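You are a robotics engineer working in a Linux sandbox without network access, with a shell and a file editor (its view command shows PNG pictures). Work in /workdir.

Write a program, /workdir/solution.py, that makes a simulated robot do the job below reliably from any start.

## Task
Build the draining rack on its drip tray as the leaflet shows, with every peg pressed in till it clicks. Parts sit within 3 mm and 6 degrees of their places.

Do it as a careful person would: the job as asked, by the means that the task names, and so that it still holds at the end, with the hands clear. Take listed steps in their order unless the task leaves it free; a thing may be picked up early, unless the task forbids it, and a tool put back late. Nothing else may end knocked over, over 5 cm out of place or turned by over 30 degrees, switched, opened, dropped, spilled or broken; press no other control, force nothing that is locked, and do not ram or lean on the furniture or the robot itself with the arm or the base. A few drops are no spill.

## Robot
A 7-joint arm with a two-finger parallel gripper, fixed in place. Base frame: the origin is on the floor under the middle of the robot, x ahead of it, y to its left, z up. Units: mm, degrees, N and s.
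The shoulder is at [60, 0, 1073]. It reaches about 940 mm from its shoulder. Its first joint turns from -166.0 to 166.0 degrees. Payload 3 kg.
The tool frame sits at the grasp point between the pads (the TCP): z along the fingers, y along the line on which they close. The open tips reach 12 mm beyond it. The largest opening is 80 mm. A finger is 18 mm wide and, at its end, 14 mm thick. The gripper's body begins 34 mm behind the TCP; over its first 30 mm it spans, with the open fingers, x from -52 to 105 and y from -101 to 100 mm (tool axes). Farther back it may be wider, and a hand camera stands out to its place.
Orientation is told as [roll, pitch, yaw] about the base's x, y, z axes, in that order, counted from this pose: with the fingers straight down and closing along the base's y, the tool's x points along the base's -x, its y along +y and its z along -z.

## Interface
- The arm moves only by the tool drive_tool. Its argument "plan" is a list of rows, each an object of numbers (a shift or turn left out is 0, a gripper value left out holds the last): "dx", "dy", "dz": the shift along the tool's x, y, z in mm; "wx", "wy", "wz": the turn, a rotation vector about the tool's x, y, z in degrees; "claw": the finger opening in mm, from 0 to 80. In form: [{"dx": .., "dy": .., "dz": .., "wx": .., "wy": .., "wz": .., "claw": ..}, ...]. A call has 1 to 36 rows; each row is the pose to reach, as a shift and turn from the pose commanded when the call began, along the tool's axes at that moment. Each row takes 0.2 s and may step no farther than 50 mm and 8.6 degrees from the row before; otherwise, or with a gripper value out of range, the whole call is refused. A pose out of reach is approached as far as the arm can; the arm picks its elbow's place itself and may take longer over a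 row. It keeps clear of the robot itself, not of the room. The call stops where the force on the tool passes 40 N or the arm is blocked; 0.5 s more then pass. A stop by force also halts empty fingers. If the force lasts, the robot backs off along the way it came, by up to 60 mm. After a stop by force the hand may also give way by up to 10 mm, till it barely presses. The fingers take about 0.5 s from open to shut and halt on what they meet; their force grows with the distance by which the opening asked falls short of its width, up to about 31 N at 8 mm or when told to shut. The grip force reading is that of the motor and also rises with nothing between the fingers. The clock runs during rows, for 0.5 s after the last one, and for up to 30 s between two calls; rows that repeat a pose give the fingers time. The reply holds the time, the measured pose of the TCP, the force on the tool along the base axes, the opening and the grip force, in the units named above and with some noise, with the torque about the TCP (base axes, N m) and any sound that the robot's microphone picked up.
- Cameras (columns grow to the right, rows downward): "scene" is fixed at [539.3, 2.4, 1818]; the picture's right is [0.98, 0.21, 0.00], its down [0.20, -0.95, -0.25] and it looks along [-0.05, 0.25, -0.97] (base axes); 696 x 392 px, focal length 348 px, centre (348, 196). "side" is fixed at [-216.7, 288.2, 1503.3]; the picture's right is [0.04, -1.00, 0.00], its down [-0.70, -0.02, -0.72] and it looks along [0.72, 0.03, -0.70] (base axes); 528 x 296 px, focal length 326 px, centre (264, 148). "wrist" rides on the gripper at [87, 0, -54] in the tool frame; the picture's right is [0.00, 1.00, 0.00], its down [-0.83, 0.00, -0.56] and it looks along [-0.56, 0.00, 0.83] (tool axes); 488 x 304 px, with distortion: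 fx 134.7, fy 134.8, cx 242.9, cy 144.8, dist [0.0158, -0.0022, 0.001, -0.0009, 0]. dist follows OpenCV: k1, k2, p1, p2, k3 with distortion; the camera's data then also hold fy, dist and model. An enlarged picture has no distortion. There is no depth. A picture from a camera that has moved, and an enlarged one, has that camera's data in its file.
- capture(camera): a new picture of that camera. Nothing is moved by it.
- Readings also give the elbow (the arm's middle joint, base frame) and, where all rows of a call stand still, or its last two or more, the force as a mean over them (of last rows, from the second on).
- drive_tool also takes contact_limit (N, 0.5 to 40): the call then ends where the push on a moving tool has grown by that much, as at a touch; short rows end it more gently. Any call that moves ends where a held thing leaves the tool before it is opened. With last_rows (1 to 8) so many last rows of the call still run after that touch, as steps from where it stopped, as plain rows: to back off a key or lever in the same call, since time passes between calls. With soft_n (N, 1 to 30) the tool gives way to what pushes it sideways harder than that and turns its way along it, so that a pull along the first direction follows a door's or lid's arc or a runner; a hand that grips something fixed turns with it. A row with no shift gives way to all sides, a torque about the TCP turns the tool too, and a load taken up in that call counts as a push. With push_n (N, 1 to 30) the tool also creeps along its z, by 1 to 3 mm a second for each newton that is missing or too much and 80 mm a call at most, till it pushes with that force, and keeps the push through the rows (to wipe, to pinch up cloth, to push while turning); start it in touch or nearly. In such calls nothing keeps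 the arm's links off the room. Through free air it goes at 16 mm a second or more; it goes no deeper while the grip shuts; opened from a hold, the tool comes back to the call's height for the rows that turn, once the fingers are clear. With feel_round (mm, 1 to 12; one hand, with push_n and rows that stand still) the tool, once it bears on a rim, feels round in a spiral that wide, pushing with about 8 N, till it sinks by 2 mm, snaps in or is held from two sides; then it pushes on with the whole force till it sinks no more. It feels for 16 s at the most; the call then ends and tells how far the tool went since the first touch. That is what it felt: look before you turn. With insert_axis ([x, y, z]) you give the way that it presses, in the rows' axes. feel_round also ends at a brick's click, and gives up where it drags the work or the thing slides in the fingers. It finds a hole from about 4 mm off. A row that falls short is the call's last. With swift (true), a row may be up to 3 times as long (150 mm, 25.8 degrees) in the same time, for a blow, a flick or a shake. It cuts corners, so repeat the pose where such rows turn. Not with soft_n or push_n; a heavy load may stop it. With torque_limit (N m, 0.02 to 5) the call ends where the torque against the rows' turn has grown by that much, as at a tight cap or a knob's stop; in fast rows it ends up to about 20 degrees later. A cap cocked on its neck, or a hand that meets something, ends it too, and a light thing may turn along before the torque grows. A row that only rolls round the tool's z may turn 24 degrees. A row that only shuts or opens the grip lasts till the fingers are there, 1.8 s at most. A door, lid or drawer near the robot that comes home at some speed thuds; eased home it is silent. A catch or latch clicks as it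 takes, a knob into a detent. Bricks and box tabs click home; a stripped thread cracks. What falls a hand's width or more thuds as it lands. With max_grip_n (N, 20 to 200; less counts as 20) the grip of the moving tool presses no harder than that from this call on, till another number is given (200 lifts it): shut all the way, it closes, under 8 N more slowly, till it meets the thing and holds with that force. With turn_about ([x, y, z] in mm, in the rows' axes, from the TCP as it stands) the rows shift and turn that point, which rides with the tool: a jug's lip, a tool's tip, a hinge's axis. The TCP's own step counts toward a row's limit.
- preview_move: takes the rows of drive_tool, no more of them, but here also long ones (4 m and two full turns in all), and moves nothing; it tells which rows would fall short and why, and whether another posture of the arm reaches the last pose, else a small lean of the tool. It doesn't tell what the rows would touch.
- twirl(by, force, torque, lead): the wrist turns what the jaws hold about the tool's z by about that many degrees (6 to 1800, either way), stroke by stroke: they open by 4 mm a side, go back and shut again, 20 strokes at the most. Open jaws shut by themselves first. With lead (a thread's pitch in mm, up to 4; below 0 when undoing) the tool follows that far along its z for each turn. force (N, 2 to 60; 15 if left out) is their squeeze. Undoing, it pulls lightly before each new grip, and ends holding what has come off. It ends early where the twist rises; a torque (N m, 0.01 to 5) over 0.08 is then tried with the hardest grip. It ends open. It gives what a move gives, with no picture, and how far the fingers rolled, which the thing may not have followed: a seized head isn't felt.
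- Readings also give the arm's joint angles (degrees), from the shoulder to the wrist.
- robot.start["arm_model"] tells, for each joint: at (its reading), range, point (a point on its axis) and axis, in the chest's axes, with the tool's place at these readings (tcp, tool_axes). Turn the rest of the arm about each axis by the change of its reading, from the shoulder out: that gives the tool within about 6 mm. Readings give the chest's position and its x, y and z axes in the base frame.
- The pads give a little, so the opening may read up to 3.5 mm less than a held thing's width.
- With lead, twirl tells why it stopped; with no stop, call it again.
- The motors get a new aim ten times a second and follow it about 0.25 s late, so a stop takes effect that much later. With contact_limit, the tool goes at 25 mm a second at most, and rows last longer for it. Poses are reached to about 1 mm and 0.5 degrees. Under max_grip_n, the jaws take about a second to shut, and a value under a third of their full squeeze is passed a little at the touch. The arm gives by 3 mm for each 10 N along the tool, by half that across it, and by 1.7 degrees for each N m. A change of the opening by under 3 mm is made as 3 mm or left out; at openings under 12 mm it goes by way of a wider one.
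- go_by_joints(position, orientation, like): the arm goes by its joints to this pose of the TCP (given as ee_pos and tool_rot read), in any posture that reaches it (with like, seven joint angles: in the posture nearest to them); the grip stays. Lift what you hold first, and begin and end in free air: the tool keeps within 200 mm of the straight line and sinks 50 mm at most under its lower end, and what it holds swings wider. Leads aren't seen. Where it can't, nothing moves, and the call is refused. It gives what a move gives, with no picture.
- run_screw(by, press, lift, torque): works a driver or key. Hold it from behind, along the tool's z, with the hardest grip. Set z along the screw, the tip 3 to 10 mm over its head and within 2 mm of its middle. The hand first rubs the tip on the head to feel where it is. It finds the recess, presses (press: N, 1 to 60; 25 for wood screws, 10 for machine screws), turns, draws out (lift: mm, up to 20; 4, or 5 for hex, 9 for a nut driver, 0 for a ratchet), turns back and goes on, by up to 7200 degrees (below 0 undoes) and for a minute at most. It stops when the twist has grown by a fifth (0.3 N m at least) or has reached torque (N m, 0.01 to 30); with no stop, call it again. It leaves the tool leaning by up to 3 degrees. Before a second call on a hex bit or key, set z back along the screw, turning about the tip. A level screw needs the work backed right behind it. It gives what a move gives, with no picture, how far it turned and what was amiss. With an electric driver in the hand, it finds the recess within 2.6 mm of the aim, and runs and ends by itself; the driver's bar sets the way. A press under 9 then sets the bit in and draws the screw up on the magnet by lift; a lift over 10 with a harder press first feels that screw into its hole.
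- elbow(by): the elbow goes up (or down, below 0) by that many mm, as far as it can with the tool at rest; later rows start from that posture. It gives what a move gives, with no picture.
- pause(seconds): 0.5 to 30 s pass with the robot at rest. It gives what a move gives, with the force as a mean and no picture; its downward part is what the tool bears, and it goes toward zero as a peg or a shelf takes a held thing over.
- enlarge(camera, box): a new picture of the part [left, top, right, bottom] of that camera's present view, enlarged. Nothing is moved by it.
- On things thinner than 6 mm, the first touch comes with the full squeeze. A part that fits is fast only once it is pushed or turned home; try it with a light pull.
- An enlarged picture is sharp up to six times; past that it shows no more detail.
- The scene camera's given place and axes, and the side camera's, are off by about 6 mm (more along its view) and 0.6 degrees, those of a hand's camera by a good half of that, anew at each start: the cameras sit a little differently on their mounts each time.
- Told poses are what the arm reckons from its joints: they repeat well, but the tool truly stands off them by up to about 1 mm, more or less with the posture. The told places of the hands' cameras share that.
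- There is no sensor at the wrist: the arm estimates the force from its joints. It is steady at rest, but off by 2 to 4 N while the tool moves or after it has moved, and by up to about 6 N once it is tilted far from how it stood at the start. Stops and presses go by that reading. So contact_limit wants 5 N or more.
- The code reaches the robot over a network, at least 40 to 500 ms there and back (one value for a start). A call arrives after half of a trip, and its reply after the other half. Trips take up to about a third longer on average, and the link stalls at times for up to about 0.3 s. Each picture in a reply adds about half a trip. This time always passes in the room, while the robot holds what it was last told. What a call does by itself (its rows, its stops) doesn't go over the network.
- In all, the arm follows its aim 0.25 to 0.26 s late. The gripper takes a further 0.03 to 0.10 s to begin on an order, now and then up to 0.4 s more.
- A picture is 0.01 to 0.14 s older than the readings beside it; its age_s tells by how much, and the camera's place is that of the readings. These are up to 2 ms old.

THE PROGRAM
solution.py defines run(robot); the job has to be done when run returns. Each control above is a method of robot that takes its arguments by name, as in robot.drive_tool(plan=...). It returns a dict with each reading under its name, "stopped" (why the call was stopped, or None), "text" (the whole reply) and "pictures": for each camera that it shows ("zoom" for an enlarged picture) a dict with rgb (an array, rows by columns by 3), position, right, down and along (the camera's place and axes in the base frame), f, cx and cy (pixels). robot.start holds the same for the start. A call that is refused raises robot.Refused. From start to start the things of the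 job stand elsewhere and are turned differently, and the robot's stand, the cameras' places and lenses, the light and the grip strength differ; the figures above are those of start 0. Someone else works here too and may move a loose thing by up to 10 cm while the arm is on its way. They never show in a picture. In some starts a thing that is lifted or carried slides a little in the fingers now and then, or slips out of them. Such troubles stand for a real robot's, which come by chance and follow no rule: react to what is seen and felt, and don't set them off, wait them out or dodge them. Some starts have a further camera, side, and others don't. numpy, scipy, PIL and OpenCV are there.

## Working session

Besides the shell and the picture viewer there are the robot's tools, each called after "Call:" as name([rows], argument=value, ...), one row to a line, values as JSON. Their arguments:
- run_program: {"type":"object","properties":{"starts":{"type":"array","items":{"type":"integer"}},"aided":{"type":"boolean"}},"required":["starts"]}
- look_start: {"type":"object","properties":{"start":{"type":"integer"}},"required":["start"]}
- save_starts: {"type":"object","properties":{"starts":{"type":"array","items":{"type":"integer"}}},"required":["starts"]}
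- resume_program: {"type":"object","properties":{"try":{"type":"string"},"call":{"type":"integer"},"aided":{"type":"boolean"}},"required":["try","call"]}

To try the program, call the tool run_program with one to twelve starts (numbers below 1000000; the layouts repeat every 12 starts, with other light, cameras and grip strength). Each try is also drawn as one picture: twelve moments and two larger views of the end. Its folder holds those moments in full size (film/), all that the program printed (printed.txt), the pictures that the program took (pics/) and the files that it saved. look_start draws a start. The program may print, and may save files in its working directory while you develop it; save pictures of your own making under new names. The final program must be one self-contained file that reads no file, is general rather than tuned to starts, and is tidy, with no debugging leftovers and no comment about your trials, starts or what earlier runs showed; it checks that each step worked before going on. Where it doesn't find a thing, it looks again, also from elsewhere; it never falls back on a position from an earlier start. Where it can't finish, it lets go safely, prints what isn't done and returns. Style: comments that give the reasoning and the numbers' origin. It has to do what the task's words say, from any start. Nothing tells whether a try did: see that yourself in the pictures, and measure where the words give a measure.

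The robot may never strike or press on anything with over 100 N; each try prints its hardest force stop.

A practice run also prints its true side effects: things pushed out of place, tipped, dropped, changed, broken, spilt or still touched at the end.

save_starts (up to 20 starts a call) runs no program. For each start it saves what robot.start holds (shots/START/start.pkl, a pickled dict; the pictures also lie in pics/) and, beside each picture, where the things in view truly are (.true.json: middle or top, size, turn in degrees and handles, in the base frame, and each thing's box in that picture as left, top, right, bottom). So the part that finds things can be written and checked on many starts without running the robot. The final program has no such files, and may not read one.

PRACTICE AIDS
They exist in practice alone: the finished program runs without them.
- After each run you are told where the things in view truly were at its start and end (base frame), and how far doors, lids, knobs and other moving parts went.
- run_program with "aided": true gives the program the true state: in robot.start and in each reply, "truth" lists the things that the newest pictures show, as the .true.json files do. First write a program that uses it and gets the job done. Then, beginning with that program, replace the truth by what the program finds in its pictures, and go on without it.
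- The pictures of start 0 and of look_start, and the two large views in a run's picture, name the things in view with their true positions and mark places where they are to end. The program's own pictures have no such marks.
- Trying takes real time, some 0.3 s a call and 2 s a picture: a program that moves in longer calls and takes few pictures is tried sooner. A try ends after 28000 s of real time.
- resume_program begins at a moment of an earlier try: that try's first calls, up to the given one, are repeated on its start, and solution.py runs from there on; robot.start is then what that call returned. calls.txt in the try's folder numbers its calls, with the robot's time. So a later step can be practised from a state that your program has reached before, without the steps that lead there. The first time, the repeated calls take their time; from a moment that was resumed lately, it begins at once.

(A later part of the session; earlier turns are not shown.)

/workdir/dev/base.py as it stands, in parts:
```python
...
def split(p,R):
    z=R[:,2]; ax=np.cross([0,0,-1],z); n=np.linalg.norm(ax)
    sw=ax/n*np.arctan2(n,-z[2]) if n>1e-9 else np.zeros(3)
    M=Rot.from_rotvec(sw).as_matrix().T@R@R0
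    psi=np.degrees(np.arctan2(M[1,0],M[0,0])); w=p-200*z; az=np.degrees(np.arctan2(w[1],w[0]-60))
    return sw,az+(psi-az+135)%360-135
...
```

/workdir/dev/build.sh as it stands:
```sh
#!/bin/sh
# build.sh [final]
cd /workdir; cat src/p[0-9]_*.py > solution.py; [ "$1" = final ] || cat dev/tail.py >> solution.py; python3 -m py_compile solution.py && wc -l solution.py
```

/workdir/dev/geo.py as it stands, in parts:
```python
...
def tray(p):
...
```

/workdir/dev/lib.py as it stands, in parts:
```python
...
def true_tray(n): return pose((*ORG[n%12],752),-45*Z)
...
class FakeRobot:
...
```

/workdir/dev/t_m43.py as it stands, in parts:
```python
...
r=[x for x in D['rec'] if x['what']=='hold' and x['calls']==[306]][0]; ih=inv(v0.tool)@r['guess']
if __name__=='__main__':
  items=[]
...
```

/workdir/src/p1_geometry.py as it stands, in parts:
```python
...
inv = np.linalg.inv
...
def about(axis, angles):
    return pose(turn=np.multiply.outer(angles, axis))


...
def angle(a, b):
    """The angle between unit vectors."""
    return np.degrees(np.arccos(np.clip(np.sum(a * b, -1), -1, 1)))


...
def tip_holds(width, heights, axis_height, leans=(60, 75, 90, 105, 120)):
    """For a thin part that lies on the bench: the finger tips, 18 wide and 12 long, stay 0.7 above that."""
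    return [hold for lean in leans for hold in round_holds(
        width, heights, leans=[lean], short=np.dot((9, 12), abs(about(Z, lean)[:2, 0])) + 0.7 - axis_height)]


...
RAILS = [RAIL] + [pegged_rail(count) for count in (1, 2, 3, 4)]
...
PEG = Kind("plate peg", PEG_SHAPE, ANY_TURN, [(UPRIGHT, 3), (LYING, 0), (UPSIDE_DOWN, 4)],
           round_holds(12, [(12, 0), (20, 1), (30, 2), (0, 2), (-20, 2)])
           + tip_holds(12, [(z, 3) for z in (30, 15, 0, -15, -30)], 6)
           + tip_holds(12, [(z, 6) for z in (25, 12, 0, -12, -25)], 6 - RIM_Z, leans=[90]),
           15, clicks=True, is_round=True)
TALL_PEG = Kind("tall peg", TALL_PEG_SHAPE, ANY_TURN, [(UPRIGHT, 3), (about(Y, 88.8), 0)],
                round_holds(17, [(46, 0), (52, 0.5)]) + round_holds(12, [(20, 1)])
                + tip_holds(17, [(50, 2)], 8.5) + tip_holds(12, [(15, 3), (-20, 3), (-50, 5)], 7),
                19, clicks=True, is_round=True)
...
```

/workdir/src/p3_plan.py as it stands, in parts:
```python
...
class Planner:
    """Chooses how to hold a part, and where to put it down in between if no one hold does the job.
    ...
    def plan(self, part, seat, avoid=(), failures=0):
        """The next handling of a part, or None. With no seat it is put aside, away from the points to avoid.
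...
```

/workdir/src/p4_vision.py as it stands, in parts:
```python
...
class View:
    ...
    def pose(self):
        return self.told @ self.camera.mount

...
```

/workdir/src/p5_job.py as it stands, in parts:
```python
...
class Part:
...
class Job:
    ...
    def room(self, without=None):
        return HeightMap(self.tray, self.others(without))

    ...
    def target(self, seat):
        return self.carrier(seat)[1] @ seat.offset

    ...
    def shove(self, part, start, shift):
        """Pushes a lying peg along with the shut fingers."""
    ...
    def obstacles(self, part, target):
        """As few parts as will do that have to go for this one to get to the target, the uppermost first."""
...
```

```bash
cd /workdir; cat src/p2_arm.py src/p3_plan.py
```

```text
# ------------------------------------------------------------------------------------------------ arm

class Arm:
    """The robot's controls in terms of poses, and what the arm can reach."""

    LEG = 20  # rows to a call: they turn by less than 180 degrees, so their rotation vectors can't be mistaken

    def __init__(self, robot):
        self.robot, self.state = robot, robot.start
        model = robot.start["arm_model"]
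        chest = frame(robot.start["chest axes"], robot.start["chest position"])
        self.zero, self.limits = np.array(model["at"]), np.array(model["range"])
        self.axes = np.array(model["axis"]) @ chest[:3, :3].T
        self.pivots = apply(chest, np.array(model["point"]))
        self.tool = chest @ frame(model["tool_axes"], model["tcp"])
        self.shoulder = self.pivots[0]
        self.aim = self.pose  # the commanded pose, from which rows count
        self.holding = self.clicked = False
        self.bench = None  # the tray's frame, once it is known: it tells where the wall is

    @property
    def pose(self):
        rotation = Rotation.from_euler("xyz", self.state["tool_rot"], degrees=True)
        return pose(self.state["ee_pos"], rotation.as_rotvec(degrees=True)) @ DOWN

    @property
    def width(self):
        return self.state["width"]

    @property
    def force(self):
        return np.array(self.state["wrist_force"])

    @property
    def push(self):
        """How hard the tool presses down."""
        return self.force[2]

    def bearing(self, points):
        offset = points - self.shoulder
        return np.degrees(np.arctan2(offset[..., 1], offset[..., 0]))

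    def forward(self, joints):
        """The tool's poses, and each joint's axis and pivot, for a stack of joint angles."""
        T, axes, pivots = pose(np.zeros((len(joints), 3))), [], []
        for axis, pivot, change in zip(self.axes, self.pivots, (joints - self.zero).T):
            axes.append(T[:, :3, :3] @ axis)
            pivots.append(T[:, :3, :3] @ pivot + T[:, :3, 3])
            T = T @ pose(pivot) @ about(axis, change) @ pose(-pivot)
        return T @ self.tool, np.stack(axes, 1), np.stack(pivots, 1)

    @staticmethod
    def lean_and_yaw(T, near):
        """The tool's turn as a lean from straight down after a yaw, which is taken close to near."""
        lean = swing(-Z, T[..., :3, 2])
        yaw = turn_of(pose(turn=-lean) @ T @ DOWN)[..., 2]
        return lean, near + (yaw - near + 180) % 360 - 180

    def solve(self, T):
        """For a stack of poses: joint angles with the elbow up, their strain (inf: out of reach), and
        three points in the forearm and the wrist, which are about 60 thick in radius."""
        bearing = self.bearing(T[:, :3, 3] - 250 * T[:, :3, 2])
        middle = self.limits[6].mean()
        joints = np.tile([0.0, 15, 0, 95, 0, 70, 0], (len(T), 1))
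        joints[:, 0], joints[:, 6] = bearing, bearing - self.lean_and_yaw(T, bearing - middle)[1]
        mobility = np.array([1, 1, 0.05, 1, 1, 1, 1])  # the arm itself hardly swings its elbow aside
        for _ in range(14):  # damped Newton steps, in which 300 mm count as much as a radian
            now, axes, pivots = self.forward(joints)
            error = np.c_[(T - now)[:, :3, 3] / 300, np.radians(turn_of(T @ inv(now)))]
            jacobian = np.concatenate([np.cross(axes, now[:, None, :3, 3] - pivots) / 300, axes], 2)
            weighted = jacobian * mobility[:, None]
            normal = np.swapaxes(jacobian, 1, 2) @ weighted + 0.002 * np.eye(6)
            step = np.degrees(weighted @ np.linalg.solve(normal, error[..., None]))[..., 0]
            joints += step * np.minimum(1, 25 / (abs(step).max(1, keepdims=True) + 1e-9))
        joints[:, 6] = middle + (joints[:, 6] - middle + 180) % 360 - 180
        limits = self.limits.copy()
        limits[3, 0] = 24  # about here the arm is stretched straight
        spare = np.minimum(joints - limits[:, 0], limits[:, 1] - joints).min(1)
        links = np.stack([(pivots[:, 3] + pivots[:, 4]) / 2, pivots[:, 4], apply(T, -207 * Z[None])[:, 0]], 1)
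        if self.bench is not None:  # 2 mm from the wall count as a degree from a joint's limit
            hand, wrist = (abs(apply(inv(self.bench), points)[..., 0]).max(1)
                           for points in (apply(T, HAND.skin(40)), links))
            spare = np.minimum(spare, 5 + (ELBOW_ROOM - np.maximum(hand, wrist + 60)) / 2)
        reached = (norm(error, axis=1) < 0.005) & (spare > 10)
        return joints, np.where(reached, np.maximum(0, 30 - spare) / 10, np.inf), links

    def eased(self, poses):
        """Of poses in the order of liking, the first that is easy to reach, else the first within reach."""
        strain = self.solve(poses)[1]
        return poses[np.argmax((strain < 1.5) * 1 + np.isfinite(strain))]

    def path(self, goal, stride=45, turn=8):
        """Poses on the straight way to the goal, a row apart. The wrist turns the way its range allows."""
        start = self.aim
        here, there = self.state["joint angles"], self.solve(goal[None])[0][0]
        lean0, yaw0 = self.lean_and_yaw(start, here[0] + here[2] - here[6])
        small = norm(turn_of(goal @ inv(start))) < 10
        lean1, yaw1 = self.lean_and_yaw(goal, yaw0 if small else there[0] + there[2] - there[6])
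        shift = (goal - start)[:3, 3]
        rows = int(max(norm(shift) / stride, (abs(yaw1 - yaw0) + norm(lean1 - lean0)) / turn)) + 1
        t = np.linspace(0, 1, rows + 1)[1:, None]
        yaws = about(Z, yaw0 + t[:, 0] * (yaw1 - yaw0))
        return pose(start[:3, 3] + t * shift, lean0 + t * (lean1 - lean0)) @ yaws @ DOWN

    def listen(self, reply):
        heard = [line for line in reply["text"].splitlines() if line.startswith("heard")]
        self.clicked |= any(word in line for line in heard for word in ("snap", "click"))
        return reply

    def drive(self, steps, claw=None, **options):
        """One call with rows given as poses in the tool's frame."""
        rows = [dict(zip(("dx", "dy", "dz", "wx", "wy", "wz"), map(float, (*step[:3, 3], *turn_of(step)))))
                for step in steps]
        if claw is not None:
            rows = [dict(row, claw=float(claw)) for row in rows]
        try:
            self.state = self.listen(self.robot.drive_tool(plan=rows, **options))
        except self.robot.Refused as refusal:
            raise Trouble(f"a move was refused: {refusal}") from refusal
        way, self.aim = self.aim[:3, :3] @ steps[-1][:3, 3], self.aim @ steps[-1]
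        lag = np.r_[(self.pose - self.aim)[:3, 3], turn_of(self.pose @ inv(self.aim))]
        if self.state["stopped"] and "contact_limit" in options:  # the command stays on its line
            self.aim = pose(way * (lag[:3] @ way) / (way @ way)) @ self.aim
        elif self.state["stopped"] or "push_n" in options:
            self.aim = self.pose
        elif abs(self.push) < 6:
            # The arm moves in steps of about 1 mm and 0.5 degrees, so chasing a small lag only rocks it.
            self.aim = nudged(self.aim, lag * (1 if norm(lag) > 3 else 0.2))
        if self.holding and self.width < 6:  # the thinnest part is 12 wide
            self.holding = False
            raise Trouble("it slipped out of the fingers")

    def follow(self, poses, claw=None):
        """Goes through poses in free air that are a row apart."""
        for first in range(0, len(poses), self.LEG):
            leg = poses[first:first + self.LEG]
            self.drive(inv(self.aim) @ leg, claw)
            if self.state["stopped"] or norm((self.pose - leg[-1])[:3, 3]) > 40:
                raise Trouble("the arm did not get there")

    def go(self, goal, claw=None):
        """Goes straight through free air; a held part is spared jolts."""
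        for _ in range(8):
            poses = self.path(goal, 30, 6) if self.holding else self.path(goal)
            self.follow(poses[:self.LEG], claw)
            if len(poses) <= self.LEG:
                return
        raise Trouble("the arm did not get there")

    def settle(self, goal):
        """Goes to a pose that has to be met as well as the arm can."""
        for _ in range(4):
            self.go(goal)
            left = inv(self.pose) @ goal
            if norm(left[:3, 3]) < 1.3 and norm(turn_of(left)) < 0.8:
                return
        if norm(left[:3, 3]) > 2.5 or norm(turn_of(left)) > 2:
            raise Trouble("the arm did not get there")

    def slide(self, shift, limit=None, stride=10):
        """A slow straight move, which ends at a touch of limit N. Tells whether it touched."""
        rows = min(36, int(norm(shift) / stride) + 1)
        steps = np.linspace(0, 1, rows + 1)[1:, None] * (self.aim[:3, :3].T @ shift)
        self.drive(pose(steps), **({"contact_limit": limit} if limit else {}))
        return bool(self.state["stopped"])

    def square_up(self):
        """Over many moves the elbow drifts aside, where it costs reach. This swings it back toward the top,
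        by no joint over 35 degrees: then the tool strays by less than 25 mm meanwhile."""
        now = np.array(self.state["joint angles"])
        (upright,), (strain,), _ = self.solve(self.pose[None])
        if abs(now[2]) > 20 and np.isfinite(strain):
            like = now + (upright - now) * min(1, 35 / abs(upright - now).max())
            with suppress(self.robot.Refused):
                self.state = self.robot.go_by_joints(position=self.state["ee_pos"], like=like.tolist(),
                                                     orientation=self.state["tool_rot"])
                self.aim = self.pose

    def grip(self, opening):
        self.holding = False
        self.drive([pose()] * 2, opening)


# ---------------------------------------------------------------------------------------------- room

class HeightMap:
    """The highest point over each 2 mm cell of the bench, in the tray's frame.

    What is clear of this map at some pose is clear straight above it too, so the hand always comes
    from above and leaves upward.
    """

    CELL, ORIGIN, SIZE = 2, np.array([-900, -500]), (950, 550)

    def __init__(self, tray, parts):
        self.tray, self.to_tray = tray, inv(tray)
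        ticks = [o + self.CELL * np.arange(n) for o, n in zip(self.ORIGIN, self.SIZE)]
        u, v = np.meshgrid(*ticks, indexing="ij")
        heights = np.full(self.SIZE, TABLE_Z, np.float32)
        heights[self.within(u, v, BOARD_AREA)] = BOARD_Z
        heights[self.within(u, v, TRAY_AREA)] = RIM_Z
        heights[self.within(u, v, TRAY_AREA, -4)] = 0
        things = [(FITTINGS, tray), (HOLDER, tray)] + [(part.kind.shape, part.pose) for part in parts]
        for shape, T in things:
            points = apply(self.to_tray @ T, shape.skin(1.5))
            np.maximum.at(heights, self.cells(points), points[:, 2])
        self.solid = heights
        # The leaflet leans back by about 50 degrees, somewhere behind the tray: a ramp keeps the hand off.
        ramp = np.minimum(TABLE_Z + (v - 160) * np.tan(np.radians(55)), 330)
        behind = self.within(u, v, ((-450, 260), (160, 600)))
        self.maps = {0: np.where(behind, np.maximum(heights, ramp), heights).astype(np.float32)}

    @staticmethod
    def within(u, v, area, margin=0):
        (u0, u1), (v0, v1) = area
        return (u >= u0 - margin) & (u <= u1 + margin) & (v >= v0 - margin) & (v <= v1 + margin)

    def cells(self, points):
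        return tuple(np.clip((points[..., k] - self.ORIGIN[k]) / self.CELL + 0.5, 0, self.SIZE[k] - 1).astype(int)
                     for k in (0, 1))

    def top(self, points, margin):
        """The greatest height within margin of points in the tray's frame (margin below 0: the least)."""
        if margin not in self.maps:
            size = 2 * (abs(margin) // self.CELL) + 1
            disc = cv2.getStructuringElement(cv2.MORPH_ELLIPSE, (size, size))
            self.maps[margin] = (cv2.dilate if margin > 0 else cv2.erode)(self.maps[0], disc)
        return self.maps[margin][self.cells(points)]

    def lift(self, T, points):
        """How far points that ride on the poses T stay above what is truly under them."""
        points = apply(self.to_tray @ T, points)
        return (points[..., 2] - self.solid[self.cells(points)]).min(-1)

    def clearance(self, T, points, margin):
        """How far points that ride on the poses T stay above whatever lies within margin of them."""
        points = apply((self.to_tray @ T).astype(np.float32), points.astype(np.float32))
        return (points[..., 2] - self.top(points, margin)).min(-1)


# ------------------------------------------------------------------------------------------ planning

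@dataclass
class Plan:
    pick: np.ndarray     # the tool where it takes the part
    opening: float       # of the fingers on their way down
    width: float         # of the part between them
    in_hand: np.ndarray  # the part in the tool's frame
    target: np.ndarray   # where the part goes
    final: bool          # whether that is its seat


class Planner:
    """Chooses how to hold a part, and where to put it down in between if no one hold does the job.

    Costs are rough grades: 0 is ideal, and putting a part down once more costs REGRIP.
    """

    REGRIP = 5
    RELEASE = 10     # the fingers open by this much to let go
    MOST_LEAN = 78   # of the tool from straight down; beyond that the wrist comes too near the bench
    PRESS_LEAN = 45  # at more of a lean a peg is only stood in its hole, and then gripped anew from above

    def __init__(self, arm, room):
        self.arm, self.room = arm, room

    def rate(self, tools, openings, margin=2):
        """The cost of having the tool at each of these poses, with the fingers at these openings."""
        room = self.room
        fingers = both_fingers(FINGER.skin(7), openings)
        cost = np.where(room.clearance(tools, fingers, margin) > 0.5, 0.0, np.inf)
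        ok = np.isfinite(cost)
        cost[ok] += np.where(room.clearance(tools[ok], HAND.skin(12), 6) > 2, 0, np.inf)
        ok = np.isfinite(cost)
        if not ok.any():
            return cost
        tools = tools[ok]
        _, strain, links = self.arm.solve(tools)
        reached = np.isfinite(strain)
        if reached.any():  # the hand also has to get away again: back along itself, then up
            away = raised(tools[reached] @ pose(-30 * Z), 100)
            strain[reached] = np.maximum(strain[reached], self.arm.solve(away)[1])
        strain[room.clearance(pose(), links, 60) < 75] = np.inf
        tight = (0.5 * (room.clearance(tools, fingers[ok], margin + 4) < 2.5)
                 + 1.5 * (room.clearance(tools, HAND.skin(12), 12) < 6))
        lean = angle(tools[:, :3, 2], -Z)
        cost[ok] = strain + tight + (lean / 30) ** 2 + 2 * (lean > 65)
        return cost

    def allows(self, tool, opening):
        """Whether the hand fits in at this pose at all; plans keep it a few mm farther off things."""
        return self.room.clearance(tool, np.vstack([HAND.skin(6), both_fingers(FINGER.skin(3), opening)]), 0) > 0

    def grade(self, kind, places, spare, misfit=3, aside=0):
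        """For the part at each place and each hold: the best symmetry's cost, its index and the tool's pose.

        The fingers always close along a level line; the pads turn a part that is askew by up to misfit.
        """
        grips, widths, _ = kind.grips
        tools = places[:, None, None] @ grips @ pose(aside * Y)
        closing = tools[..., :3, 1]
        askew = np.degrees(np.arcsin(np.clip(abs(closing[..., 2]), 0, 1)))
        usable = (askew < misfit) & (angle(tools[..., :3, 2], -Z) < self.MOST_LEAN)
        level = closing[usable] * (1, 1, 0)
        turns = swing(closing[usable], level / norm(level, axis=1, keepdims=True))
        tools[usable] = nudged(tools[usable], np.c_[np.zeros_like(turns), turns])
        openings = np.broadcast_to(np.minimum(widths + spare, 80)[:, None], usable.shape)
        cost = np.full(usable.shape, np.inf)
        for chunk in np.array_split(np.argwhere(usable), usable.sum() // 2000 + 1):
            at = tuple(chunk.T)
            cost[at] = self.rate(tools[at], openings[at]) + askew[at] / 15
        # Of equal ways, take the one with the camera on the robot's side: the wrist turns least.
        outward = tools[..., :3, 3] - self.arm.shoulder
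        cost += 0.1 * (1 + np.sum(tools[..., :2, 0] * outward[..., :2], -1) / norm(outward[..., :2], axis=-1))
        best = cost.argmin(2)
        return cost.min(2), best, np.take_along_axis(tools, best[..., None, None, None], 2)[:, :, 0]

    def stopovers(self, kind, near, avoid=()):
        """Poses in which the part could be put down on a free, flat piece of the board, and their costs."""
        room = self.room
        (u0, u1), (v0, v1) = BOARD_AREA
        spots = np.array([(u, v, BOARD_Z) for u in range(u0, u1, 15) for v in range(v0, v1, 15)], float)
        reach = norm(apply(room.tray, spots)[:, :2] - self.arm.shoulder[:2], axis=1)
        crowded = sum(np.clip(room.top(spots, margin) - RIM_Z, 0, 60) / 60 for margin in (40, 70, 110))
        cost = crowded + abs(reach - 580) / 150 + norm(apply(room.tray, spots) - near, axis=1) / 500
        for point in avoid:
            cost += np.maximum(0, 250 - norm(apply(room.tray, spots) - point, axis=1)) / 20
        places, costs = [], []
        for rest, rest_cost in kind.rests:
            if rest_cost is None:
                continue
            for yaw in (0,) if kind.is_round and rest[2, 2] > 0.9 else range(0, 360, 45):
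                turned = about(Z, yaw) @ rest
                skin = apply(turned, kind.shape.skin(8))
                feet = spots[:, None] + skin[skin[:, 2] < skin[:, 2].min() + 25]
                flat = (room.top(feet, 24).max(1) <= BOARD_Z) & (room.top(feet, -10).min(1) >= BOARD_Z)
                if flat.any():
                    best = np.where(flat, cost, np.inf).argmin()
                    places.append(room.tray @ pose(spots[best] - kind.shape.lowest(turned) * Z) @ turned)
                    costs.append(self.REGRIP + rest_cost + cost[best] / 2)
        return np.array(places), np.array(costs)

    def parking(self, part, in_hand, width):
        """Where a part can be put down as it is held now."""
        stops, costs = self.stopovers(part.kind, part.pose[:3, 3])
        if len(stops):
            places = (stops[:, None] @ part.kind.symmetries).reshape(-1, 4, 4)
            tools = places @ inv(in_hand)
            costs = np.repeat(costs, len(part.kind.symmetries))
            costs[(abs(tools[:, 2, 1]) > 0.1) | (angle(tools[:, :3, 2], -Z) > self.MOST_LEAN + 5)] = np.inf
            ok = np.isfinite(costs)
            costs[ok] += self.rate(tools[ok], np.full(ok.sum(), min(80, width + 24)))
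            if np.isfinite(costs.min()):
                return places[costs.argmin()]
        raise Trouble("there is no place to put it down")

    def run_up(self, tool, opening):
        """From where the tool comes to this pose, as a shift: back along itself if that is free, else up."""
        back = -30 * tool[:3, 2]
        poses = pose(np.outer((0.33, 0.67, 1), back)) @ tool
        free = (self.room.clearance(poses, HAND.skin(12), 6).min() > 2
                and self.room.clearance(poses, both_fingers(FINGER.skin(7), opening), 2).min() > 0.5)
        return back if free else 30 * Z

    def rests_on_tips(self, tools, openings):
        return self.room.lift(tools, both_fingers(FINGER_TIP, openings)) < 1.5

    def can_close(self, tools, openings):
        """Whether nothing but the part would come between the finger tips; the tray's rim easily does."""
        gap = block((-9, 0, 9), np.linspace(-0.5, 0.5, 28), (12,))  # y as a share of the opening
        return self.room.lift(tools, gap * (X + Z + np.multiply.outer(openings, Y))[:, None]) > 0

    def picks(self, kind, T):
        """For each hold of a part at T: the cost of taking it so, the tool's pose and the fingers' opening."""
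        if kind.is_round:  # count its turns from a level line: across the arm's reach, or across itself
            level = np.cross(Z, T[:3, 3] - self.arm.shoulder if abs(T[2, 2]) > 0.995 else T[:3, 2])
            level = np.cross(np.cross(T[:3, 2], level), T[:3, 2])
            level /= norm(level)
            T = frame([np.cross(level, T[:3, 2]), level, T[:3, 2]], T[:3, 3])
        grips, widths, _ = kind.grips
        # Open wide where there is room, as that forgives an error in the part's place. Where there is
        # little, a lying peg may be taken off centre: it rolls to the middle as the fingers close.
        ways = [(24, 0, 0), (10, 0, 0.7)] + [(8, 4, 2), (8, -4, 2)] * int(kind.clicks and abs(T[2, 2]) < 0.2)
        options = []
        for spare, aside, penalty in ways:
            (cost,), _, (tools,) = self.grade(kind, T[None], spare, 25, aside)
            openings = np.minimum(widths + spare, 80)
            cost[kind.on_rim(grips[:, 0]) & ~self.rests_on_tips(tools, openings)] = np.inf
            cost[~self.can_close(tools, openings)] = np.inf
            options.append((cost + penalty, tools, openings))
        costs, tools, openings = (np.array(column) for column in zip(*options))
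        best = costs.argmin(0), np.arange(len(widths))
        return costs[best], tools[best], openings[best]

    def plan(self, part, seat, avoid=(), failures=0):
        """The next handling of a part, or None. With no seat it is put aside, away from the points to avoid.

        From the second failure on the holds are shuffled, ever more, to get another one.
        """
        kind = part.kind
        grips, widths, hold_cost = kind.grips
        hold_cost = hold_cost + np.random.default_rng(failures).uniform(0, 2 * max(0, failures - 1), len(hold_cost))
        pick_cost, picks, openings = self.picks(kind, part.pose)
        if np.isinf(pick_cost.min()):
            return None
        places, symmetry = pose()[None], np.zeros((1, len(widths)), int)
        direct = np.full(symmetry.shape, np.inf)
        if seat is not None:
            places = seat[None]
            direct, symmetry, tools = self.grade(kind, places, self.RELEASE)
            lean = angle(tools[..., :3, 2], -Z)
            direct += np.where(kind.clicks & (lean > self.PRESS_LEAN), self.REGRIP - 1,
                               2 * (lean / 30) ** 2 + hold_cost)  # seating wants a straight, firm hold
        onward = direct  # for each place and hold: the cost from putting the part down there to the end
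        if np.min(pick_cost + hold_cost + direct) > self.REGRIP + 2:
            stops, stop_costs = self.stopovers(kind, part.pose[:3, 3], avoid)
            if len(stops):
                stop_cost, stop_symmetry, _ = self.grade(kind, stops, 24)
                for _ in range(3):  # a bar on its side may need three: into the open, on end, upright
                    remaining = 0 if seat is None else (stop_cost + hold_cost + onward.min(0)).min(1)
                    onward = np.vstack([direct, stop_cost + (stop_costs + remaining)[:, None]])
                places, symmetry = np.vstack([places, stops]), np.vstack([symmetry, stop_symmetry])
        total = pick_cost + hold_cost + onward
        if np.isinf(total.min()):
            return None
        place, hold = np.unravel_index(total.argmin(), total.shape)
        return Plan(pick=picks[hold], opening=openings[hold], width=widths[hold],
                    in_hand=inv(grips[hold, symmetry[place, hold]]), target=places[place], final=place == 0)

    def shove(self, part):
        """For a peg that lies along a wall: a start for the shut fingers behind its end, and the shift that
        pushes it lengthwise to where it can be taken. None if there is no such stroke."""
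        kind, T, room = part.kind, part.pose, self.room
        if not kind.clicks or abs(T[2, 2]) > 0.1:
            return None
        half, axis = -kind.shape.lowest(UPRIGHT), T[:3, 2] * (1, 1, 0) / norm(T[:2, 2])
        for wall in room.tray[:3, :2].T:  # all walls here run along or across the tray
            if abs(wall @ axis) > np.cos(np.radians(8)):
                axis = wall
        core = np.outer(np.linspace(-half, half, 40), Z)
        strokes = []
        for way in (axis, -axis):
            for length in range(15, 300, 15):
                moved = pose(length * way) @ T
                if not 3 < room.lift(moved, core) < 10:  # it would run into something, or off an edge
                    break
                if np.isfinite(self.picks(kind, moved)[0].min()):
                    # The shut tips are 28 long along the way; they start 4 behind it and 4 over the bench.
                    behind = frame([np.cross(way, Z), way, Z], T[:3, 3] - (half + 18) * way + 10 * Z)
                    starts = (behind @ pose(np.outer(np.arange(-6, 7), X))[:, None] @ HALF_TURNS @ DOWN)
                    starts, shift = starts.reshape(-1, 4, 4), (length + 10) * way
                    costs = np.max([self.rate(pose(share * shift) @ starts, np.zeros(len(starts)), margin=0)
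                                    for share in np.linspace(0, 1, length // 15 + 2)], axis=0)
                    costs += norm((starts - behind)[:, :3, 3], axis=1) / 20 + length / 100
                    costs += room.clearance(starts, both_fingers(FINGER.skin(7), 0), 2) < 0.5
                    strokes.append((costs.min(), starts[costs.argmin()], shift))
                    break
        cost, *stroke = min(strokes, key=lambda item: item[0], default=(np.inf,))
        return stroke if np.isfinite(cost) else None
```

```bash
cd /workdir; cat dev/t_resc.py; cat dev/lib.py; cat dev/res.py; cat dev/go_on.py; cat dev/tail.py
```

```text
from lib import *
import sys
def mk(n,npegs):
    j=Job(FakeRobot(n)); j.tray=tr=true_tray(n); j.parts=pegs(tr)
    for t in truths(n):
        if t['name'] in('cutlery pot','cutlery divider'): j.parts.append(Part(KIND[t['name']],true_pose(t)))
    for s in j.seats[:4]:
        s.part=Part(s.kind,j.target(s),True); j.parts.append(s.part)
    for s in j.seats[4:4+npegs]:
        s.part=j.parts.pop(0); s.part.seated=True; r=s.on[0].part; r.kind=RAILS[RAILS.index(r.kind)+1]
    return j
cases=[('rim far',2,(37,91,6),0),('rim far',5,(0,91,6),0),('rim near',1,(0,-91,6),0),('middle',5,(0,10,6),0),('middle diag',3,(10,0,6),30),('groove',3,(305,-60,-1),90),('channel',3,(259,-40,-1),90),('channel',6,(232,0,-1),90),('bearer',2,(118,-10,6),90),('across',4,(294,-55,15),10),('ringside',4,(170,0,6),5)]
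for n in map(int,sys.argv[1:]):
  for name,k,p,yaw in cases:
    j=mk(n,k); peg=j.parts[0]; peg.pose=j.tray@pose(p,yaw*Z)@LYING; seat=j.seats[4+k]; t=time.time()
    pl=Planner(j.arm,j.room(peg)); plan=pl.plan(peg,j.target(seat))
    if plan: r='plan open %.0f grip %s'%(plan.opening,inv(plan.in_hand)[:3,3].round())
    else:
        s=pl.shove(peg)
        if s: r='shove %s'%(s[1]@j.tray[:3,:3]).round()
        else:
            try:
                o=j.obstacles(peg,j.target(seat)); r=str([(x.kind.name,*(inv(j.tray)@x.pose)[:2,3].round().astype(int).tolist()) for x in o])
                for x in o:
                    pp=Planner(j.arm,j.room(x)).plan(x,None,(peg.pose[:3,3],j.target(seat)[:3,3]))
                    if pp: x.pose=pp.target; r+=' >%s'%(inv(j.tray)@pp.target)[:3,3].round()
                    else: r+=' NONE'
            except Trouble as e: r=str(e)
    print(n,name,k,'%.0fs'%(time.time()-t),r,flush=True)
# loads the sections as one module for offline tests
import types,glob,sys,pickle,json,time
import numpy as np
S=types.ModuleType('sol'); sys.modules['sol']=S
exec(compile(''.join(open(f).read() for f in sorted(glob.glob('/workdir/src/p[0-9]_*.py'))),'sol','exec'),S.__dict__)
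globals().update({k:v for k,v in S.__dict__.items() if not k.startswith('__')})
np.set_printoptions(precision=2,suppress=True,linewidth=170)
ORG={0:(534.7,336.1),1:(463.7,477.1),2:(534.7,477.1),3:(534.7,477.1),4:(569.7,371.1),9:(569.7,371.1),5:(428.7,371.1),6:(534.7,407.1),7:(463.7,407.1),8:(569.7,442.1),10:(499.7,301.1),11:(499.7,301.1)}
def true_tray(n): return pose((*ORG[n%12],752),-45*Z)
KIND={'short bearer':BEARER,'peg rail':RAIL,'plate peg':PEG,'tall glass peg':TALL_PEG,'cutlery pot':POT,'cutlery divider':DIVIDER}
def true_pose(t):
    T=pose(t['centre'],t['yaw']*Z); n=t['name']
    if t['tilt']==90: T=T@about(X,-90)
    elif t['tilt']==95: T=pose(t['centre'],-10*Z)@about(Y,95.5)@about(Z,45)
    elif t['tilt']==18: T=T@about(X,18)
    elif t['tilt']==11: T=T@about(Y,11)
    return T
def truths(n):
    th={}
    for f in glob.glob(f'/workdir/shots/{n%12}/pics/*.true.json'):
        for t in json.load(open(f))['things']: th[(t['name'],tuple(t['centre']))]=t
    return [t for t in th.values() if t['name'] in KIND]
class FakeRobot:
    def __init__(s,n): s.start=pickle.load(open(f'/workdir/shots/{n}/start.pkl','rb'))
def load8(n):
    sh=pickle.load(open(f'/workdir/runs/008_start{n}/shots.pkl','rb'))[0]; cam=Camera(); V={}
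    for s in sh:
        V.setdefault(s['tag'],[]).append(View(s,cam if s['cam']=='wrist' else Camera(),frame(s['ee'][1].T,s['ee'][0]),s['width']))
    return V,cam
def draw(items,name='/workdir/dev/a.png',cols=3,w=480):
    ims=[]
    for view,things,*txt in items:
        k=w/view.size[0]; im=cv2.resize(view.rgb.astype(np.uint8),(w,int(w*.625)),interpolation=cv2.INTER_CUBIC); ky=int(w*.625)/view.size[1]
        for shape,T in things:
            Tc=inv(view.pose)@T; p,_,_=outline(view,shape,Tc)
            for q in view.project(apply(Tc,p)): cv2.circle(im,(int((q[0]+.5)*k),int((q[1]+.5)*ky)),0,(255,0,255),1)
        if txt: cv2.putText(im,str(txt[0]),(4,14),0,.45,(255,0,0),1)
        ims.append(im)
    while len(ims)%cols: ims.append(np.zeros_like(ims[0]))
    cv2.imwrite(name,np.vstack([np.hstack(ims[i:i+cols]) for i in range(0,len(ims),cols)])[...,::-1])
def xyzr(T): return np.r_[T[:3,3],turn_of(T)]
def load_run(path):
    D=pickle.load(open(f'/workdir/runs/{path}/dump.pkl','rb')); cam=Camera(); cam.mount,cam.white=D['mount'],D['white']
    return {c:View(p,cam,T,w) for c,p,T,w in D['views']},D
def pegs(tray): return [Part(PEG,tray@pose((u,v,33))) for v in HOLDER_PLATE_V for u in HOLDER_U]+[Part(TALL_PEG,tray@pose((u,95,58))) for u in HOLDER_U]
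def show(ims,cols=3,w=480,name='/workdir/dev/a.png'):
    out=[]
    for im in ims:
        if im.ndim==2: im=np.repeat(im[...,None]*255,3,2)
        out.append(cv2.resize(im.astype(np.uint8),(w,int(w*.625)),interpolation=cv2.INTER_AREA))
    while len(out)%cols: out.append(np.zeros_like(out[0]))
    cv2.imwrite(name,np.vstack([np.hstack(out[i:i+cols]) for i in range(0,len(out),cols)])[...,::-1])
# res.py RUN EXPFILE CALL [DROP] (CALL = number of a BRING line in the log): solution.py that restores the job's state from RUN's dump and runs experiment(job) (for resume_program)
import sys,pickle,glob,re,numpy as np
D=pickle.load(open(f'/workdir/runs/{sys.argv[1]}/dump.pkl','rb'))
n=int(sys.argv[1].split('start')[1])%12
st=pickle.load(open(f'/workdir/shots/{n}/start.pkl','rb'))
L=lambda a:np.asarray(a).round(6).tolist()
src=''.join(open(f).read() for f in sorted(glob.glob('/workdir/src/p[0-9]_*.py')))+open('/workdir/dev/tail.py').read()
call=int(sys.argv[3]); S=D['states'][call]
src+=f"""
_DROP={sys.argv[4] if len(sys.argv)>4 else {}}
_STATE={S!r}
{open(sys.argv[2]).read()}
def _resumed(robot):
    robot.start={{**robot.start,**robot._r.pause(seconds=0.5),'pictures':robot._r.capture(camera='wrist')['pictures']}}
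    job=Job(robot); job.tray=np.array(_STATE['tray']); job.camera.mount=np.array({L(D['mount'])}); job.camera.white=np.array({L(D['white'])})
    job.parts=[Part(_KINDS[k],np.array(T),a,b) for k,T,a,b in _STATE['parts']]
    for s,i in zip(job.seats,_STATE['seats']): s.part=None if i is None else job.parts[i] if i>=0 else Part(PEG,None,True)
    job.arm.bench=job.tray; experiment(job)
_run=_resumed
"""
open('/workdir/solution.py','w').write(src); compile(src,'s','exec')
def experiment(job):
    job.fill_seats(); job.inspect(); print(job.report())


# ======== development tail: logs what the program does (not part of the final program) ========
import pickle as _pk, time as _tm, traceback as _tb, functools as _ft
np.set_printoptions(precision=1, suppress=True, linewidth=200)
_DROP = {}
_DROP0 = {'bearer': .1, 'rail': .1, 'plate peg': .4, 'tall peg': .5, 'pot': .5, 'divider': .5}
_L = {'f': None, 'job': None, 'n': 0, 'truth': None, 'views': [], 'calls': 0}
def _log(*a): print('%3d %5.0f' % (_L['calls'], _L['job'].arm.state['clock']), *a, file=_L['f'], flush=True)
def _loc(T):
    tr = _L['job'].tray
    T = T if tr is None else inv(tr) @ T
    return '%s up%s' % (T[:3, 3], T[2, :3].round(2).tolist())
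_NAMES = {'bearer': 'short bearer', 'rail': 'peg rail', 'plate peg': 'plate peg', 'tall peg': 'tall glass peg', 'pot': 'cutlery pot', 'divider': 'cutlery divider'}
def _err(kind, T):
    c = [t for t in _L['truth'] or [] if t['name'] == _NAMES[kind.name]]
    if not c: return ''
    t = min(c, key=lambda t: norm(T[:3, 3] - t['centre']))
    yaw = ' yaw %.1f/%.0f' % ((np.degrees(np.arctan2(T[1, 0], T[0, 0])) + 90) % 90 - 45, (t['yaw'] + 90) % 90 - 45) if kind is DIVIDER else ''
    return 'ERR%s tilt %.0f/%.0f' % (T[:3, 3] - t['centre'], angle(T[:3, 2], Z), t['tilt']) + yaw
def _draw(views, shape, T, tag):
    ims = []
    for v in views:
        im = v.rgb.astype(np.uint8).copy(); Tc = inv(v.pose) @ T
        for q in v.project(apply(Tc, outline(v, shape, Tc)[0])): im[int(q[1] + .5), int(q[0] + .5)] = (255, 0, 255)
        ims.append(im)
    _L['n'] += 1; name = 'v%03d_%s' % (_L['n'], tag.replace(' ', ''))
    cv2.imwrite(name + '.jpg', np.hstack(ims)[..., ::-1], [1, 92]); return name
class _Robot:
    def __init__(s, r): s._r = r; s.start = r.start; s.Refused = r.Refused
    def __getattr__(s, k):
        f = getattr(s._r, k)
        def g(**kw):
            j = _L['job']; drop = False
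            if _DROP and k == 'drive_tool' and j:
                if not (j.arm.holding and j.load): _L['when'] = None
                else:
                    part = j.load[0]; rg = _L.setdefault('rng', np.random.default_rng(_DROP.get('seed', 0) + int(next(iter(s.start['pictures'].values()))['rgb'].sum())))
                    if _L.get('when') is None:
                        _L['when'] = int(rg.integers(2, _DROP.get('rows', 16))) if rg.random() < _DROP.get(part.kind.name, 0) and getattr(part, 'dropped', 0) < _DROP.get('most', 1) else 10 ** 6
                    if _L['when'] < len(kw['plan']):
                        drop = True; part.dropped = getattr(part, 'dropped', 0) + 1; n = _L['when']; _L['when'] = 10 ** 6
                        kw = dict(plan=kw['plan'][:n] + [dict(x, claw=min(80, j.arm.width + 14)) for x in (kw['plan'][n:] + kw['plan'][-1:] * 2)[:3]])
                    _L['when'] -= len(kw['plan'])
            r = f(**kw); _L['calls'] += 1
            if drop:
                f(plan=[dict(dz=0)] * 2); r = dict(f(plan=[dict(claw=0)] * 3), stopped='dropped'); _L['calls'] += 2; _log('DROP', part.kind.name, r['width'])
            if r.get('truth') is not None: _L['truth'] = r['truth']
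            _L.setdefault('joints', []).append(r.get('joint angles'))
            if k == 'go_by_joints': _log('  SQUARE', np.round(_L['job'].arm.state['joint angles']), np.round(r['joint angles']), r['stopped'])
            if k == 'enlarge': _L['views'].append((_L['calls'], r['pictures']['zoom'], _L['job'].arm.pose, _L['job'].arm.width))
            if k == 'drive_tool':
                x = [l[:110] for l in r['text'].split('\n') if l.split(':')[0] not in ('clock','ee_pos','tool_rot','wrist_force','moment','width','grasp_force','joint angles','elbow','chest position','chest axes',"joints allow a turn about the tool's z of",'truth','mean force','stops so far')]
                x = ['TOUCH' if 'changed by as much' in l else l for l in x]
                if x or abs(r['wrist_force'][2]) > 6: _log('      ', [o for o in kw if o != 'plan'], 'z', r['ee_pos'][2], 'F', r['wrist_force'], 'w', r['width'], x)
            return r
        return g
def _wrap(owner, name, after):
    f = owner[name] if isinstance(owner, dict) else getattr(owner, name)
    @_ft.wraps(f)
    def g(*a, **k):
        r = f(*a, **k); after(r, *a); return r
    if isinstance(owner, dict): owner[name] = g
    else: setattr(owner, name, g)
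def _there(r, views, shape, T, m):
    kind = [k for k in (BEARER, *RAILS, PEG, TALL_PEG, POT, DIVIDER) if k.shape is shape or k is DIVIDER][0]
    _log('  see', kind.name, r, _loc(T), 's%.2f d%.2f n%d c%.2f' % (m.support, m.detail, m.length, contrast(views, shape, T, T[None], 1.5)[0]), _err(kind, T), _draw(views, shape, T, kind.name))
_wrap(globals(), 'is_there', _there)
_wrap(globals(), 'match_tray', lambda r, *a: _log('match %.2f' % r[0], r[1][:3, 3], turn_of(r[1])))
_wrap(globals(), 'calibrate', lambda r, v, *a: _log('calib', r[0][:3, 3], '%.2f s%.2f' % (turn_of(r[0])[2], r[1].support), v[0].camera.mount[:3, 3], turn_of(v[0].camera.mount), v[0].camera.white))
_wrap(globals(), 'candidates', lambda r, v, kind, *a: _log('cands', kind.name, [('%.2f' % s, (inv(_L['job'].tray) @ T)[:3, 3].round().astype(int).tolist()) for T, s in sorted(r, key=lambda x: -x[1])[:4]]))
_wrap(Planner, 'plan', lambda r, s, part, *a: _log('PLAN none') if r is None else _log('PLAN', part.kind.name, 'lean %.0f>%.0f' % (angle(r.pick[:3, 2], -Z), angle((r.target @ inv(r.in_hand))[:3, 2], -Z)), 'grip', inv(r.in_hand)[:3, 3], 'open', r.opening, 'FINAL' if r.final else 'VIA', _loc(r.target)))
_wrap(Planner, 'shove', lambda r, *a: r and _log('SHOVE', _loc(r[0]), r[1] @ _L['job'].tray[:3, :3]))
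_wrap(Job, 'obstacles', lambda r, *a: _log('OBSTACLES', [(p.kind.name, _loc(p.pose)[:22]) for p in r]))
_tt = Job.track_tray
def _track(s):
    j, before = s.jostled, s.tray; _tt(s)
    if j: _log('  TRAY', (inv(before) @ s.tray)[:3, 3], _last['s'][-1:], _draw(_last['views'], FITTINGS, s.tray, 'tray'))
Job.track_tray = _track
_last = {}
_L['rec'] = []
_wrap(Job, 'shoot', lambda r, *a: setattr(r, 'call', _L['calls']))
def _rec(what):
    def f(r, views, kind, *a):
        _L['rec'].append(dict(what=what, calls=[v.call for v in views], kind=kind.name, guess=a[0] if what == 'measure' else None,
            parts=[(p.kind.name, p.pose) for p in _L['job'].parts], truth=[t for t in _L['truth'] or [] if t['name'] == _NAMES[kind.name]]))
    return f
_wrap(globals(), 'measure', _rec('measure')); _wrap(globals(), 'candidates', _rec('candidates'))
_fp = fit_pose
def fit_pose(views, shape, *a, **k):
    r = _fp(views, shape, *a, **k); _last['views'] = views; _last.setdefault('s', []).append('%.2f' % r[1].support); return r
_wrap(globals(), 'measure_hold', lambda r, *a: _last.update(m=r[1]))
_ch = Job.check_hold
def _check_hold(s):
    before = s.load[1]; _last['s'] = []; v, m = _ch(s); part, now = s.load; T = s.arm.pose @ now
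    _L['rec'].append(dict(what='hold', calls=[v.call], kind=part.kind.name, guess=s.arm.pose @ before, truth=[t for t in _L['truth'] or [] if t['name'] == _NAMES[part.kind.name]]))
    _log('  hold', 'd', (now - before)[:3, 3], turn_of(now @ inv(before)), 's%.2f d%.2f fits%d' % (m.support, m.detail, len(_last['s']) - 9), 'n', m.length, 'w', s.arm.width, _err(part.kind, T), 'EXP' + _err(part.kind, s.arm.pose @ before)[3:], _draw(_last['views'], part.kind.shape, T, 'hold')); return v, m
Job.check_hold = _check_hold
def _miss(r, v, kind, held, seat):
    _L['rec'].append(dict(what='miss', calls=[v.call], kind=kind.name, held=held, seat=seat, truth=[t for t in _L['truth'] or [] if t['name'] == _NAMES[kind.name]]))
    _log('  MISS foot-hole', (kind.foot(r[0]) - kind.foot(seat))[:2] @ _L['job'].tray[:2, :2], 'd%.2f' % r[1].detail, _err(kind, r[0]), _draw([v], kind.shape, r[0], 'miss'))
_wrap(globals(), 'measure_miss', _miss)
def _crisp(r, v, T):
    _L['rec'].append(dict(what='end', calls=[v.call], guess=T)); _log('  END? %.2f' % r, _draw([v], PEG.shape, T, 'end'))
_wrap(globals(), 'footness', _crisp)
_bd = Job.bear_down
def _bear(s, tool, short, force):
    arm, steps, slide = s.arm, [], s.arm.slide
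    def note(): steps.append((arm.pose, arm.aim, arm.state['wrist_force'], arm.clicked))
    def noted(*a, **k): r = slide(*a, **k); note(); return r
    note(); arm.slide = noted
    try: return _bd(s, tool, short, force)
    finally:
        del arm.slide
        if s.load: _L['rec'].append(dict(what='press', calls=[_L['calls']], kind=s.load[0].kind.name, in_hand=s.load[1], tool=tool, short=short, steps=steps))
Job.bear_down = _bear
_wrap(Job, 'rock', lambda r, s, tool, short, pull: _log('  ROCK', r, pull @ about(Z, s.arm.bearing(tool[:3, 3]))[:3, :3], 'left %.1f' % (s.arm.pose[2, 3] - tool[2, 3])))
_wrap(globals(), 'mouth_shade', lambda r, v, T: abs(T[2, 2]) < .9 and _log('  END? pot %.2f' % r, _draw(v, POT.shape, T, 'end')))
_cy = Job.carry
def _carry(s, way, touching):
    f, zs = s.arm.follow, []
    def g(p, *a): zs.append(p[:, 2, 3] - s.tray[2, 3]); return f(p, *a)
    s.arm.follow = g
    try: r = _cy(s, way, touching)
    finally: del s.arm.follow
    _log('  CARRY', r, zs and max(zs, key=len).round().astype(int).tolist()); return r
Job.carry = _carry
_ti = Trouble.__init__
def _trouble(s, *a):
    _ti(s, *a); _log('TROUBLE', a, _loc(_L['job'].arm.pose), _L['job'].arm.state['joint angles'], _last.get('s', [])[-1:])
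Trouble.__init__ = _trouble
_ji = Job.__init__
def _job_init(s, r): _ji(s, r); _L['job'] = s
Job.__init__ = _job_init
_KINDS = [BEARER, *RAILS, PEG, TALL_PEG, POT, DIVIDER]
def _state(j):
    return dict(tray=j.tray.tolist(), parts=[(_KINDS.index(p.kind), p.pose.tolist(), p.seated, p.strayed) for p in j.parts],
                seats=[None if s.part is None else j.parts.index(s.part) if s.part in j.parts else -1 for s in j.seats]) if j.tray is not None else None
_br = Job.bring
def _bring(s, part, *a, **k):
    _L.setdefault('states', {})[_L['calls']] = _state(s); _log('BRING', part.kind.name, 'aside' if not a or a[0] is None else 'seat %d' % s.seats.index(a[0])); return _br(s, part, *a, **k)
Job.bring = _bring
_run = run
def run(robot):
    _L['f'] = open('log.txt', 'w'); t = _tm.time()
    try: _run(_Robot(robot))
    except Exception: print(_tb.format_exc()[-400:]); print(_tb.format_exc(), file=_L['f'], flush=True)
    finally:
        j = _L['job']; _log('END real %.0f s, cpu %.0f s' % (_tm.time() - t, _tm.process_time()))
        _pk.dump(dict(joints=_L['joints'], rec=_L['rec'], views=_L['views'], tray=j.tray, mount=j.camera.mount, white=j.camera.white, parts=[(p.kind.name, p.pose) for p in j.parts], states=_L.get('states')), open('dump.pkl', 'wb'))
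```

```bash
cd /workdir; python3 - <<'E'
import glob,json
fs=sorted(glob.glob('runs/051_start14408/pics/*_zoom.png'))
print(len(fs)); print([f.split('/')[-1][:3] for f in fs[-40:]])
E
sed -n 520,546p runs/051_start14408/calls.txt; cat dev/mont.py
```

```text
155
['529', '531', '533', '535', '536', '539', '549', '567', '569', '570', '573', '585', '587', '589', '591', '593', '595', '597', '599', '601', '603', '605', '607', '610', '612', '614', '616', '618', '620', '622', '624', '626', '628', '630', '632', '634', '636', '639', '641', '642']
520 656.1 s drive_tool
521 656.3 s enlarge
522 658.7 s drive_tool
523 658.9 s enlarge
524 659.4 s enlarge
525 662.1 s drive_tool
526 663.2 s drive_tool
527 663.4 s enlarge
528 665.0 s drive_tool
529 666.0 s drive_tool
530 667.9 s drive_tool
531 669.2 s drive_tool
532 670.5 s drive_tool
533 671.7 s drive_tool
534 674.0 s drive_tool
535 675.0 s drive_tool
536 676.9 s drive_tool
537 678.4 s go_by_joints
538 678.7 s enlarge
539 680.2 s drive_tool
540 680.4 s enlarge
541 682.0 s drive_tool
542 682.3 s enlarge
543 684.7 s drive_tool
544 684.9 s enlarge
545 687.7 s drive_tool
546 688.0 s enlarge
import cv2,numpy as np,sys
# usage: mont.py out cols width files...
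out,cols,w=sys.argv[1],int(sys.argv[2]),int(sys.argv[3])
ims=[]
for f in sys.argv[4:]:
    im=cv2.imread(f); h=int(round(im.shape[0]*w/im.shape[1]))
    im=cv2.resize(im,(w,h),interpolation=cv2.INTER_AREA if w<im.shape[1] else cv2.INTER_CUBIC)
    cv2.putText(im,f.split('/')[-1][:-4],(4,14),0,0.45,(0,0,255),1)
    ims.append(im)
H=max(i.shape[0] for i in ims)
ims=[cv2.copyMakeBorder(i,0,H-i.shape[0],0,0,cv2.BORDER_CONSTANT) for i in ims]
while len(ims)%cols: ims.append(np.zeros_like(ims[0]))
cv2.imwrite(out,np.vstack([np.hstack(ims[r:r+cols]) for r in range(0,len(ims),cols)]))
```

```bash
cd /workdir; python3 dev/mont.py dev/a.png 3 420 runs/051_start14408/pics/{573,591,593,595,597,599}_zoom.png
cat > dev/t_far.py <<'E'
from lib import *
import sys
def mk(n):
    j=Job(FakeRobot(n)); j.tray=tr=true_tray(n); j.arm.bench=tr; j.parts=[]
    for s in j.seats[:4]:
        s.part=Part(s.kind,j.target(s),True); j.parts.append(s.part)
    for s in j.seats[4:12]:
        s.part=Part(PEG,None,True); r=s.on[0].part; r.kind=RAILS[RAILS.index(r.kind)+1]
    for s in j.seats[12:15]:
        s.part=Part(s.kind,j.target(s),True); j.parts.append(s.part)
    return j
def verdict(j,peg,seat):
    pl=Planner(j.arm,j.room(peg)); plan=pl.plan(peg,j.target(seat))
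    if plan: return 'plan lean %.0f open %.0f grip %s final %s'%(angle(plan.pick[:3,2],-Z),plan.opening,inv(plan.in_hand)[:3,3].round(),plan.final)
    s=pl.shove(peg)
    if s: return 'shove %s'%(s[1]@j.tray[:3,:3]).round()
    try:
        o=j.obstacles(peg,j.target(seat)); return 'obst '+str([(x.kind.name,*(inv(j.tray)@x.pose)[:2,3].round().astype(int).tolist()) for x in o])
    except Trouble as e: return 'NONE'
def more(leans):
    import dataclasses
    k=dataclasses.replace(TALL_PEG,holds=TALL_PEG.holds+tip_holds(17,[(50,2)],8.5,leans)+tip_holds(12,[(15,3),(-20,3),(-50,5)],7,leans))
    return k
if __name__=='__main__':
  for leans in ((),(45,135),(35,45,135,145),(25,35,45,135,145,155)):
    for yaw in (14,194):
        j=mk(8); k=more(leans); peg=Part(k,pose((842,452,738),yaw*Z)@about(Y,88.8)); j.parts.append(peg); t=time.time()
        print(leans,'cap far' if yaw==14 else 'cap near',verdict(j,peg,j.seats[15]),'%.0fs'%(time.time()-t),flush=True)
E
cd dev; python3 t_far.py
```

```text
() cap far NONE 1s
() cap near NONE 1s
(45, 135) cap far NONE 1s
(45, 135) cap near NONE 1s
(35, 45, 135, 145) cap far NONE 1s
(35, 45, 135, 145) cap near NONE 1s
(25, 35, 45, 135, 145, 155) cap far NONE 1s
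(25, 35, 45, 135, 145, 155) cap near NONE 1s
```

View /workdir/dev/a.png

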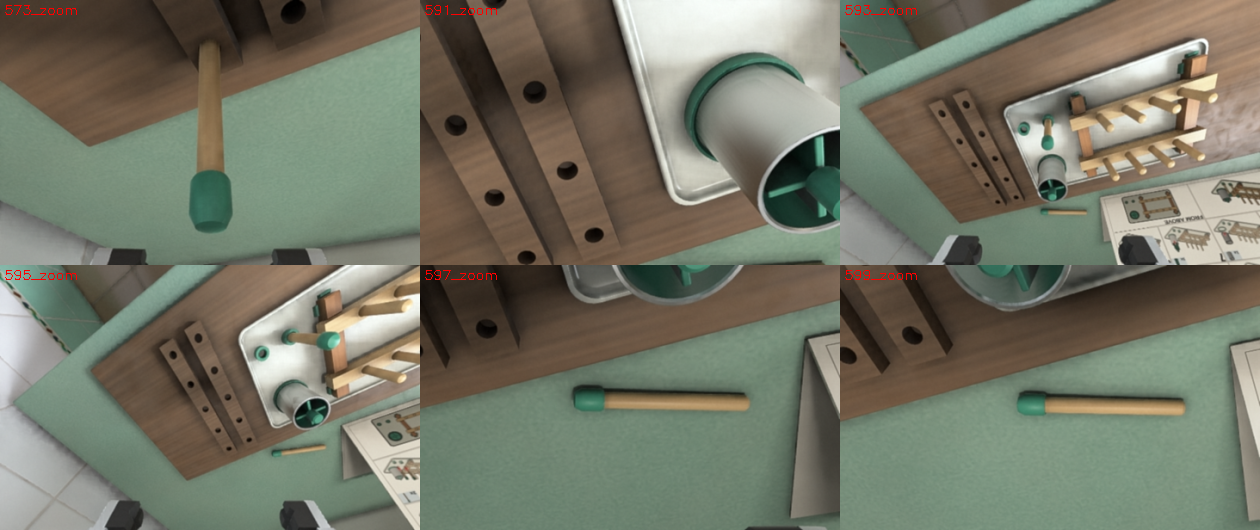

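```bash
cd /workdir; dev/build.sh; sed -i "s/^_DROP = {}$/_DROP = {'plate peg': .2, 'tall peg': 1., 'rows': 14}/" solution.py; grep -n "^_DROP" solution.py
```

```text
2300 solution.py
2156:_DROP = {'plate peg': .2, 'tall peg': 1., 'rows': 14}
2157:_DROP0 = {'bearer': .1, 'rail': .1, 'plate peg': .4, 'tall peg': .5, 'pot': .5, 'divider': .5}
```

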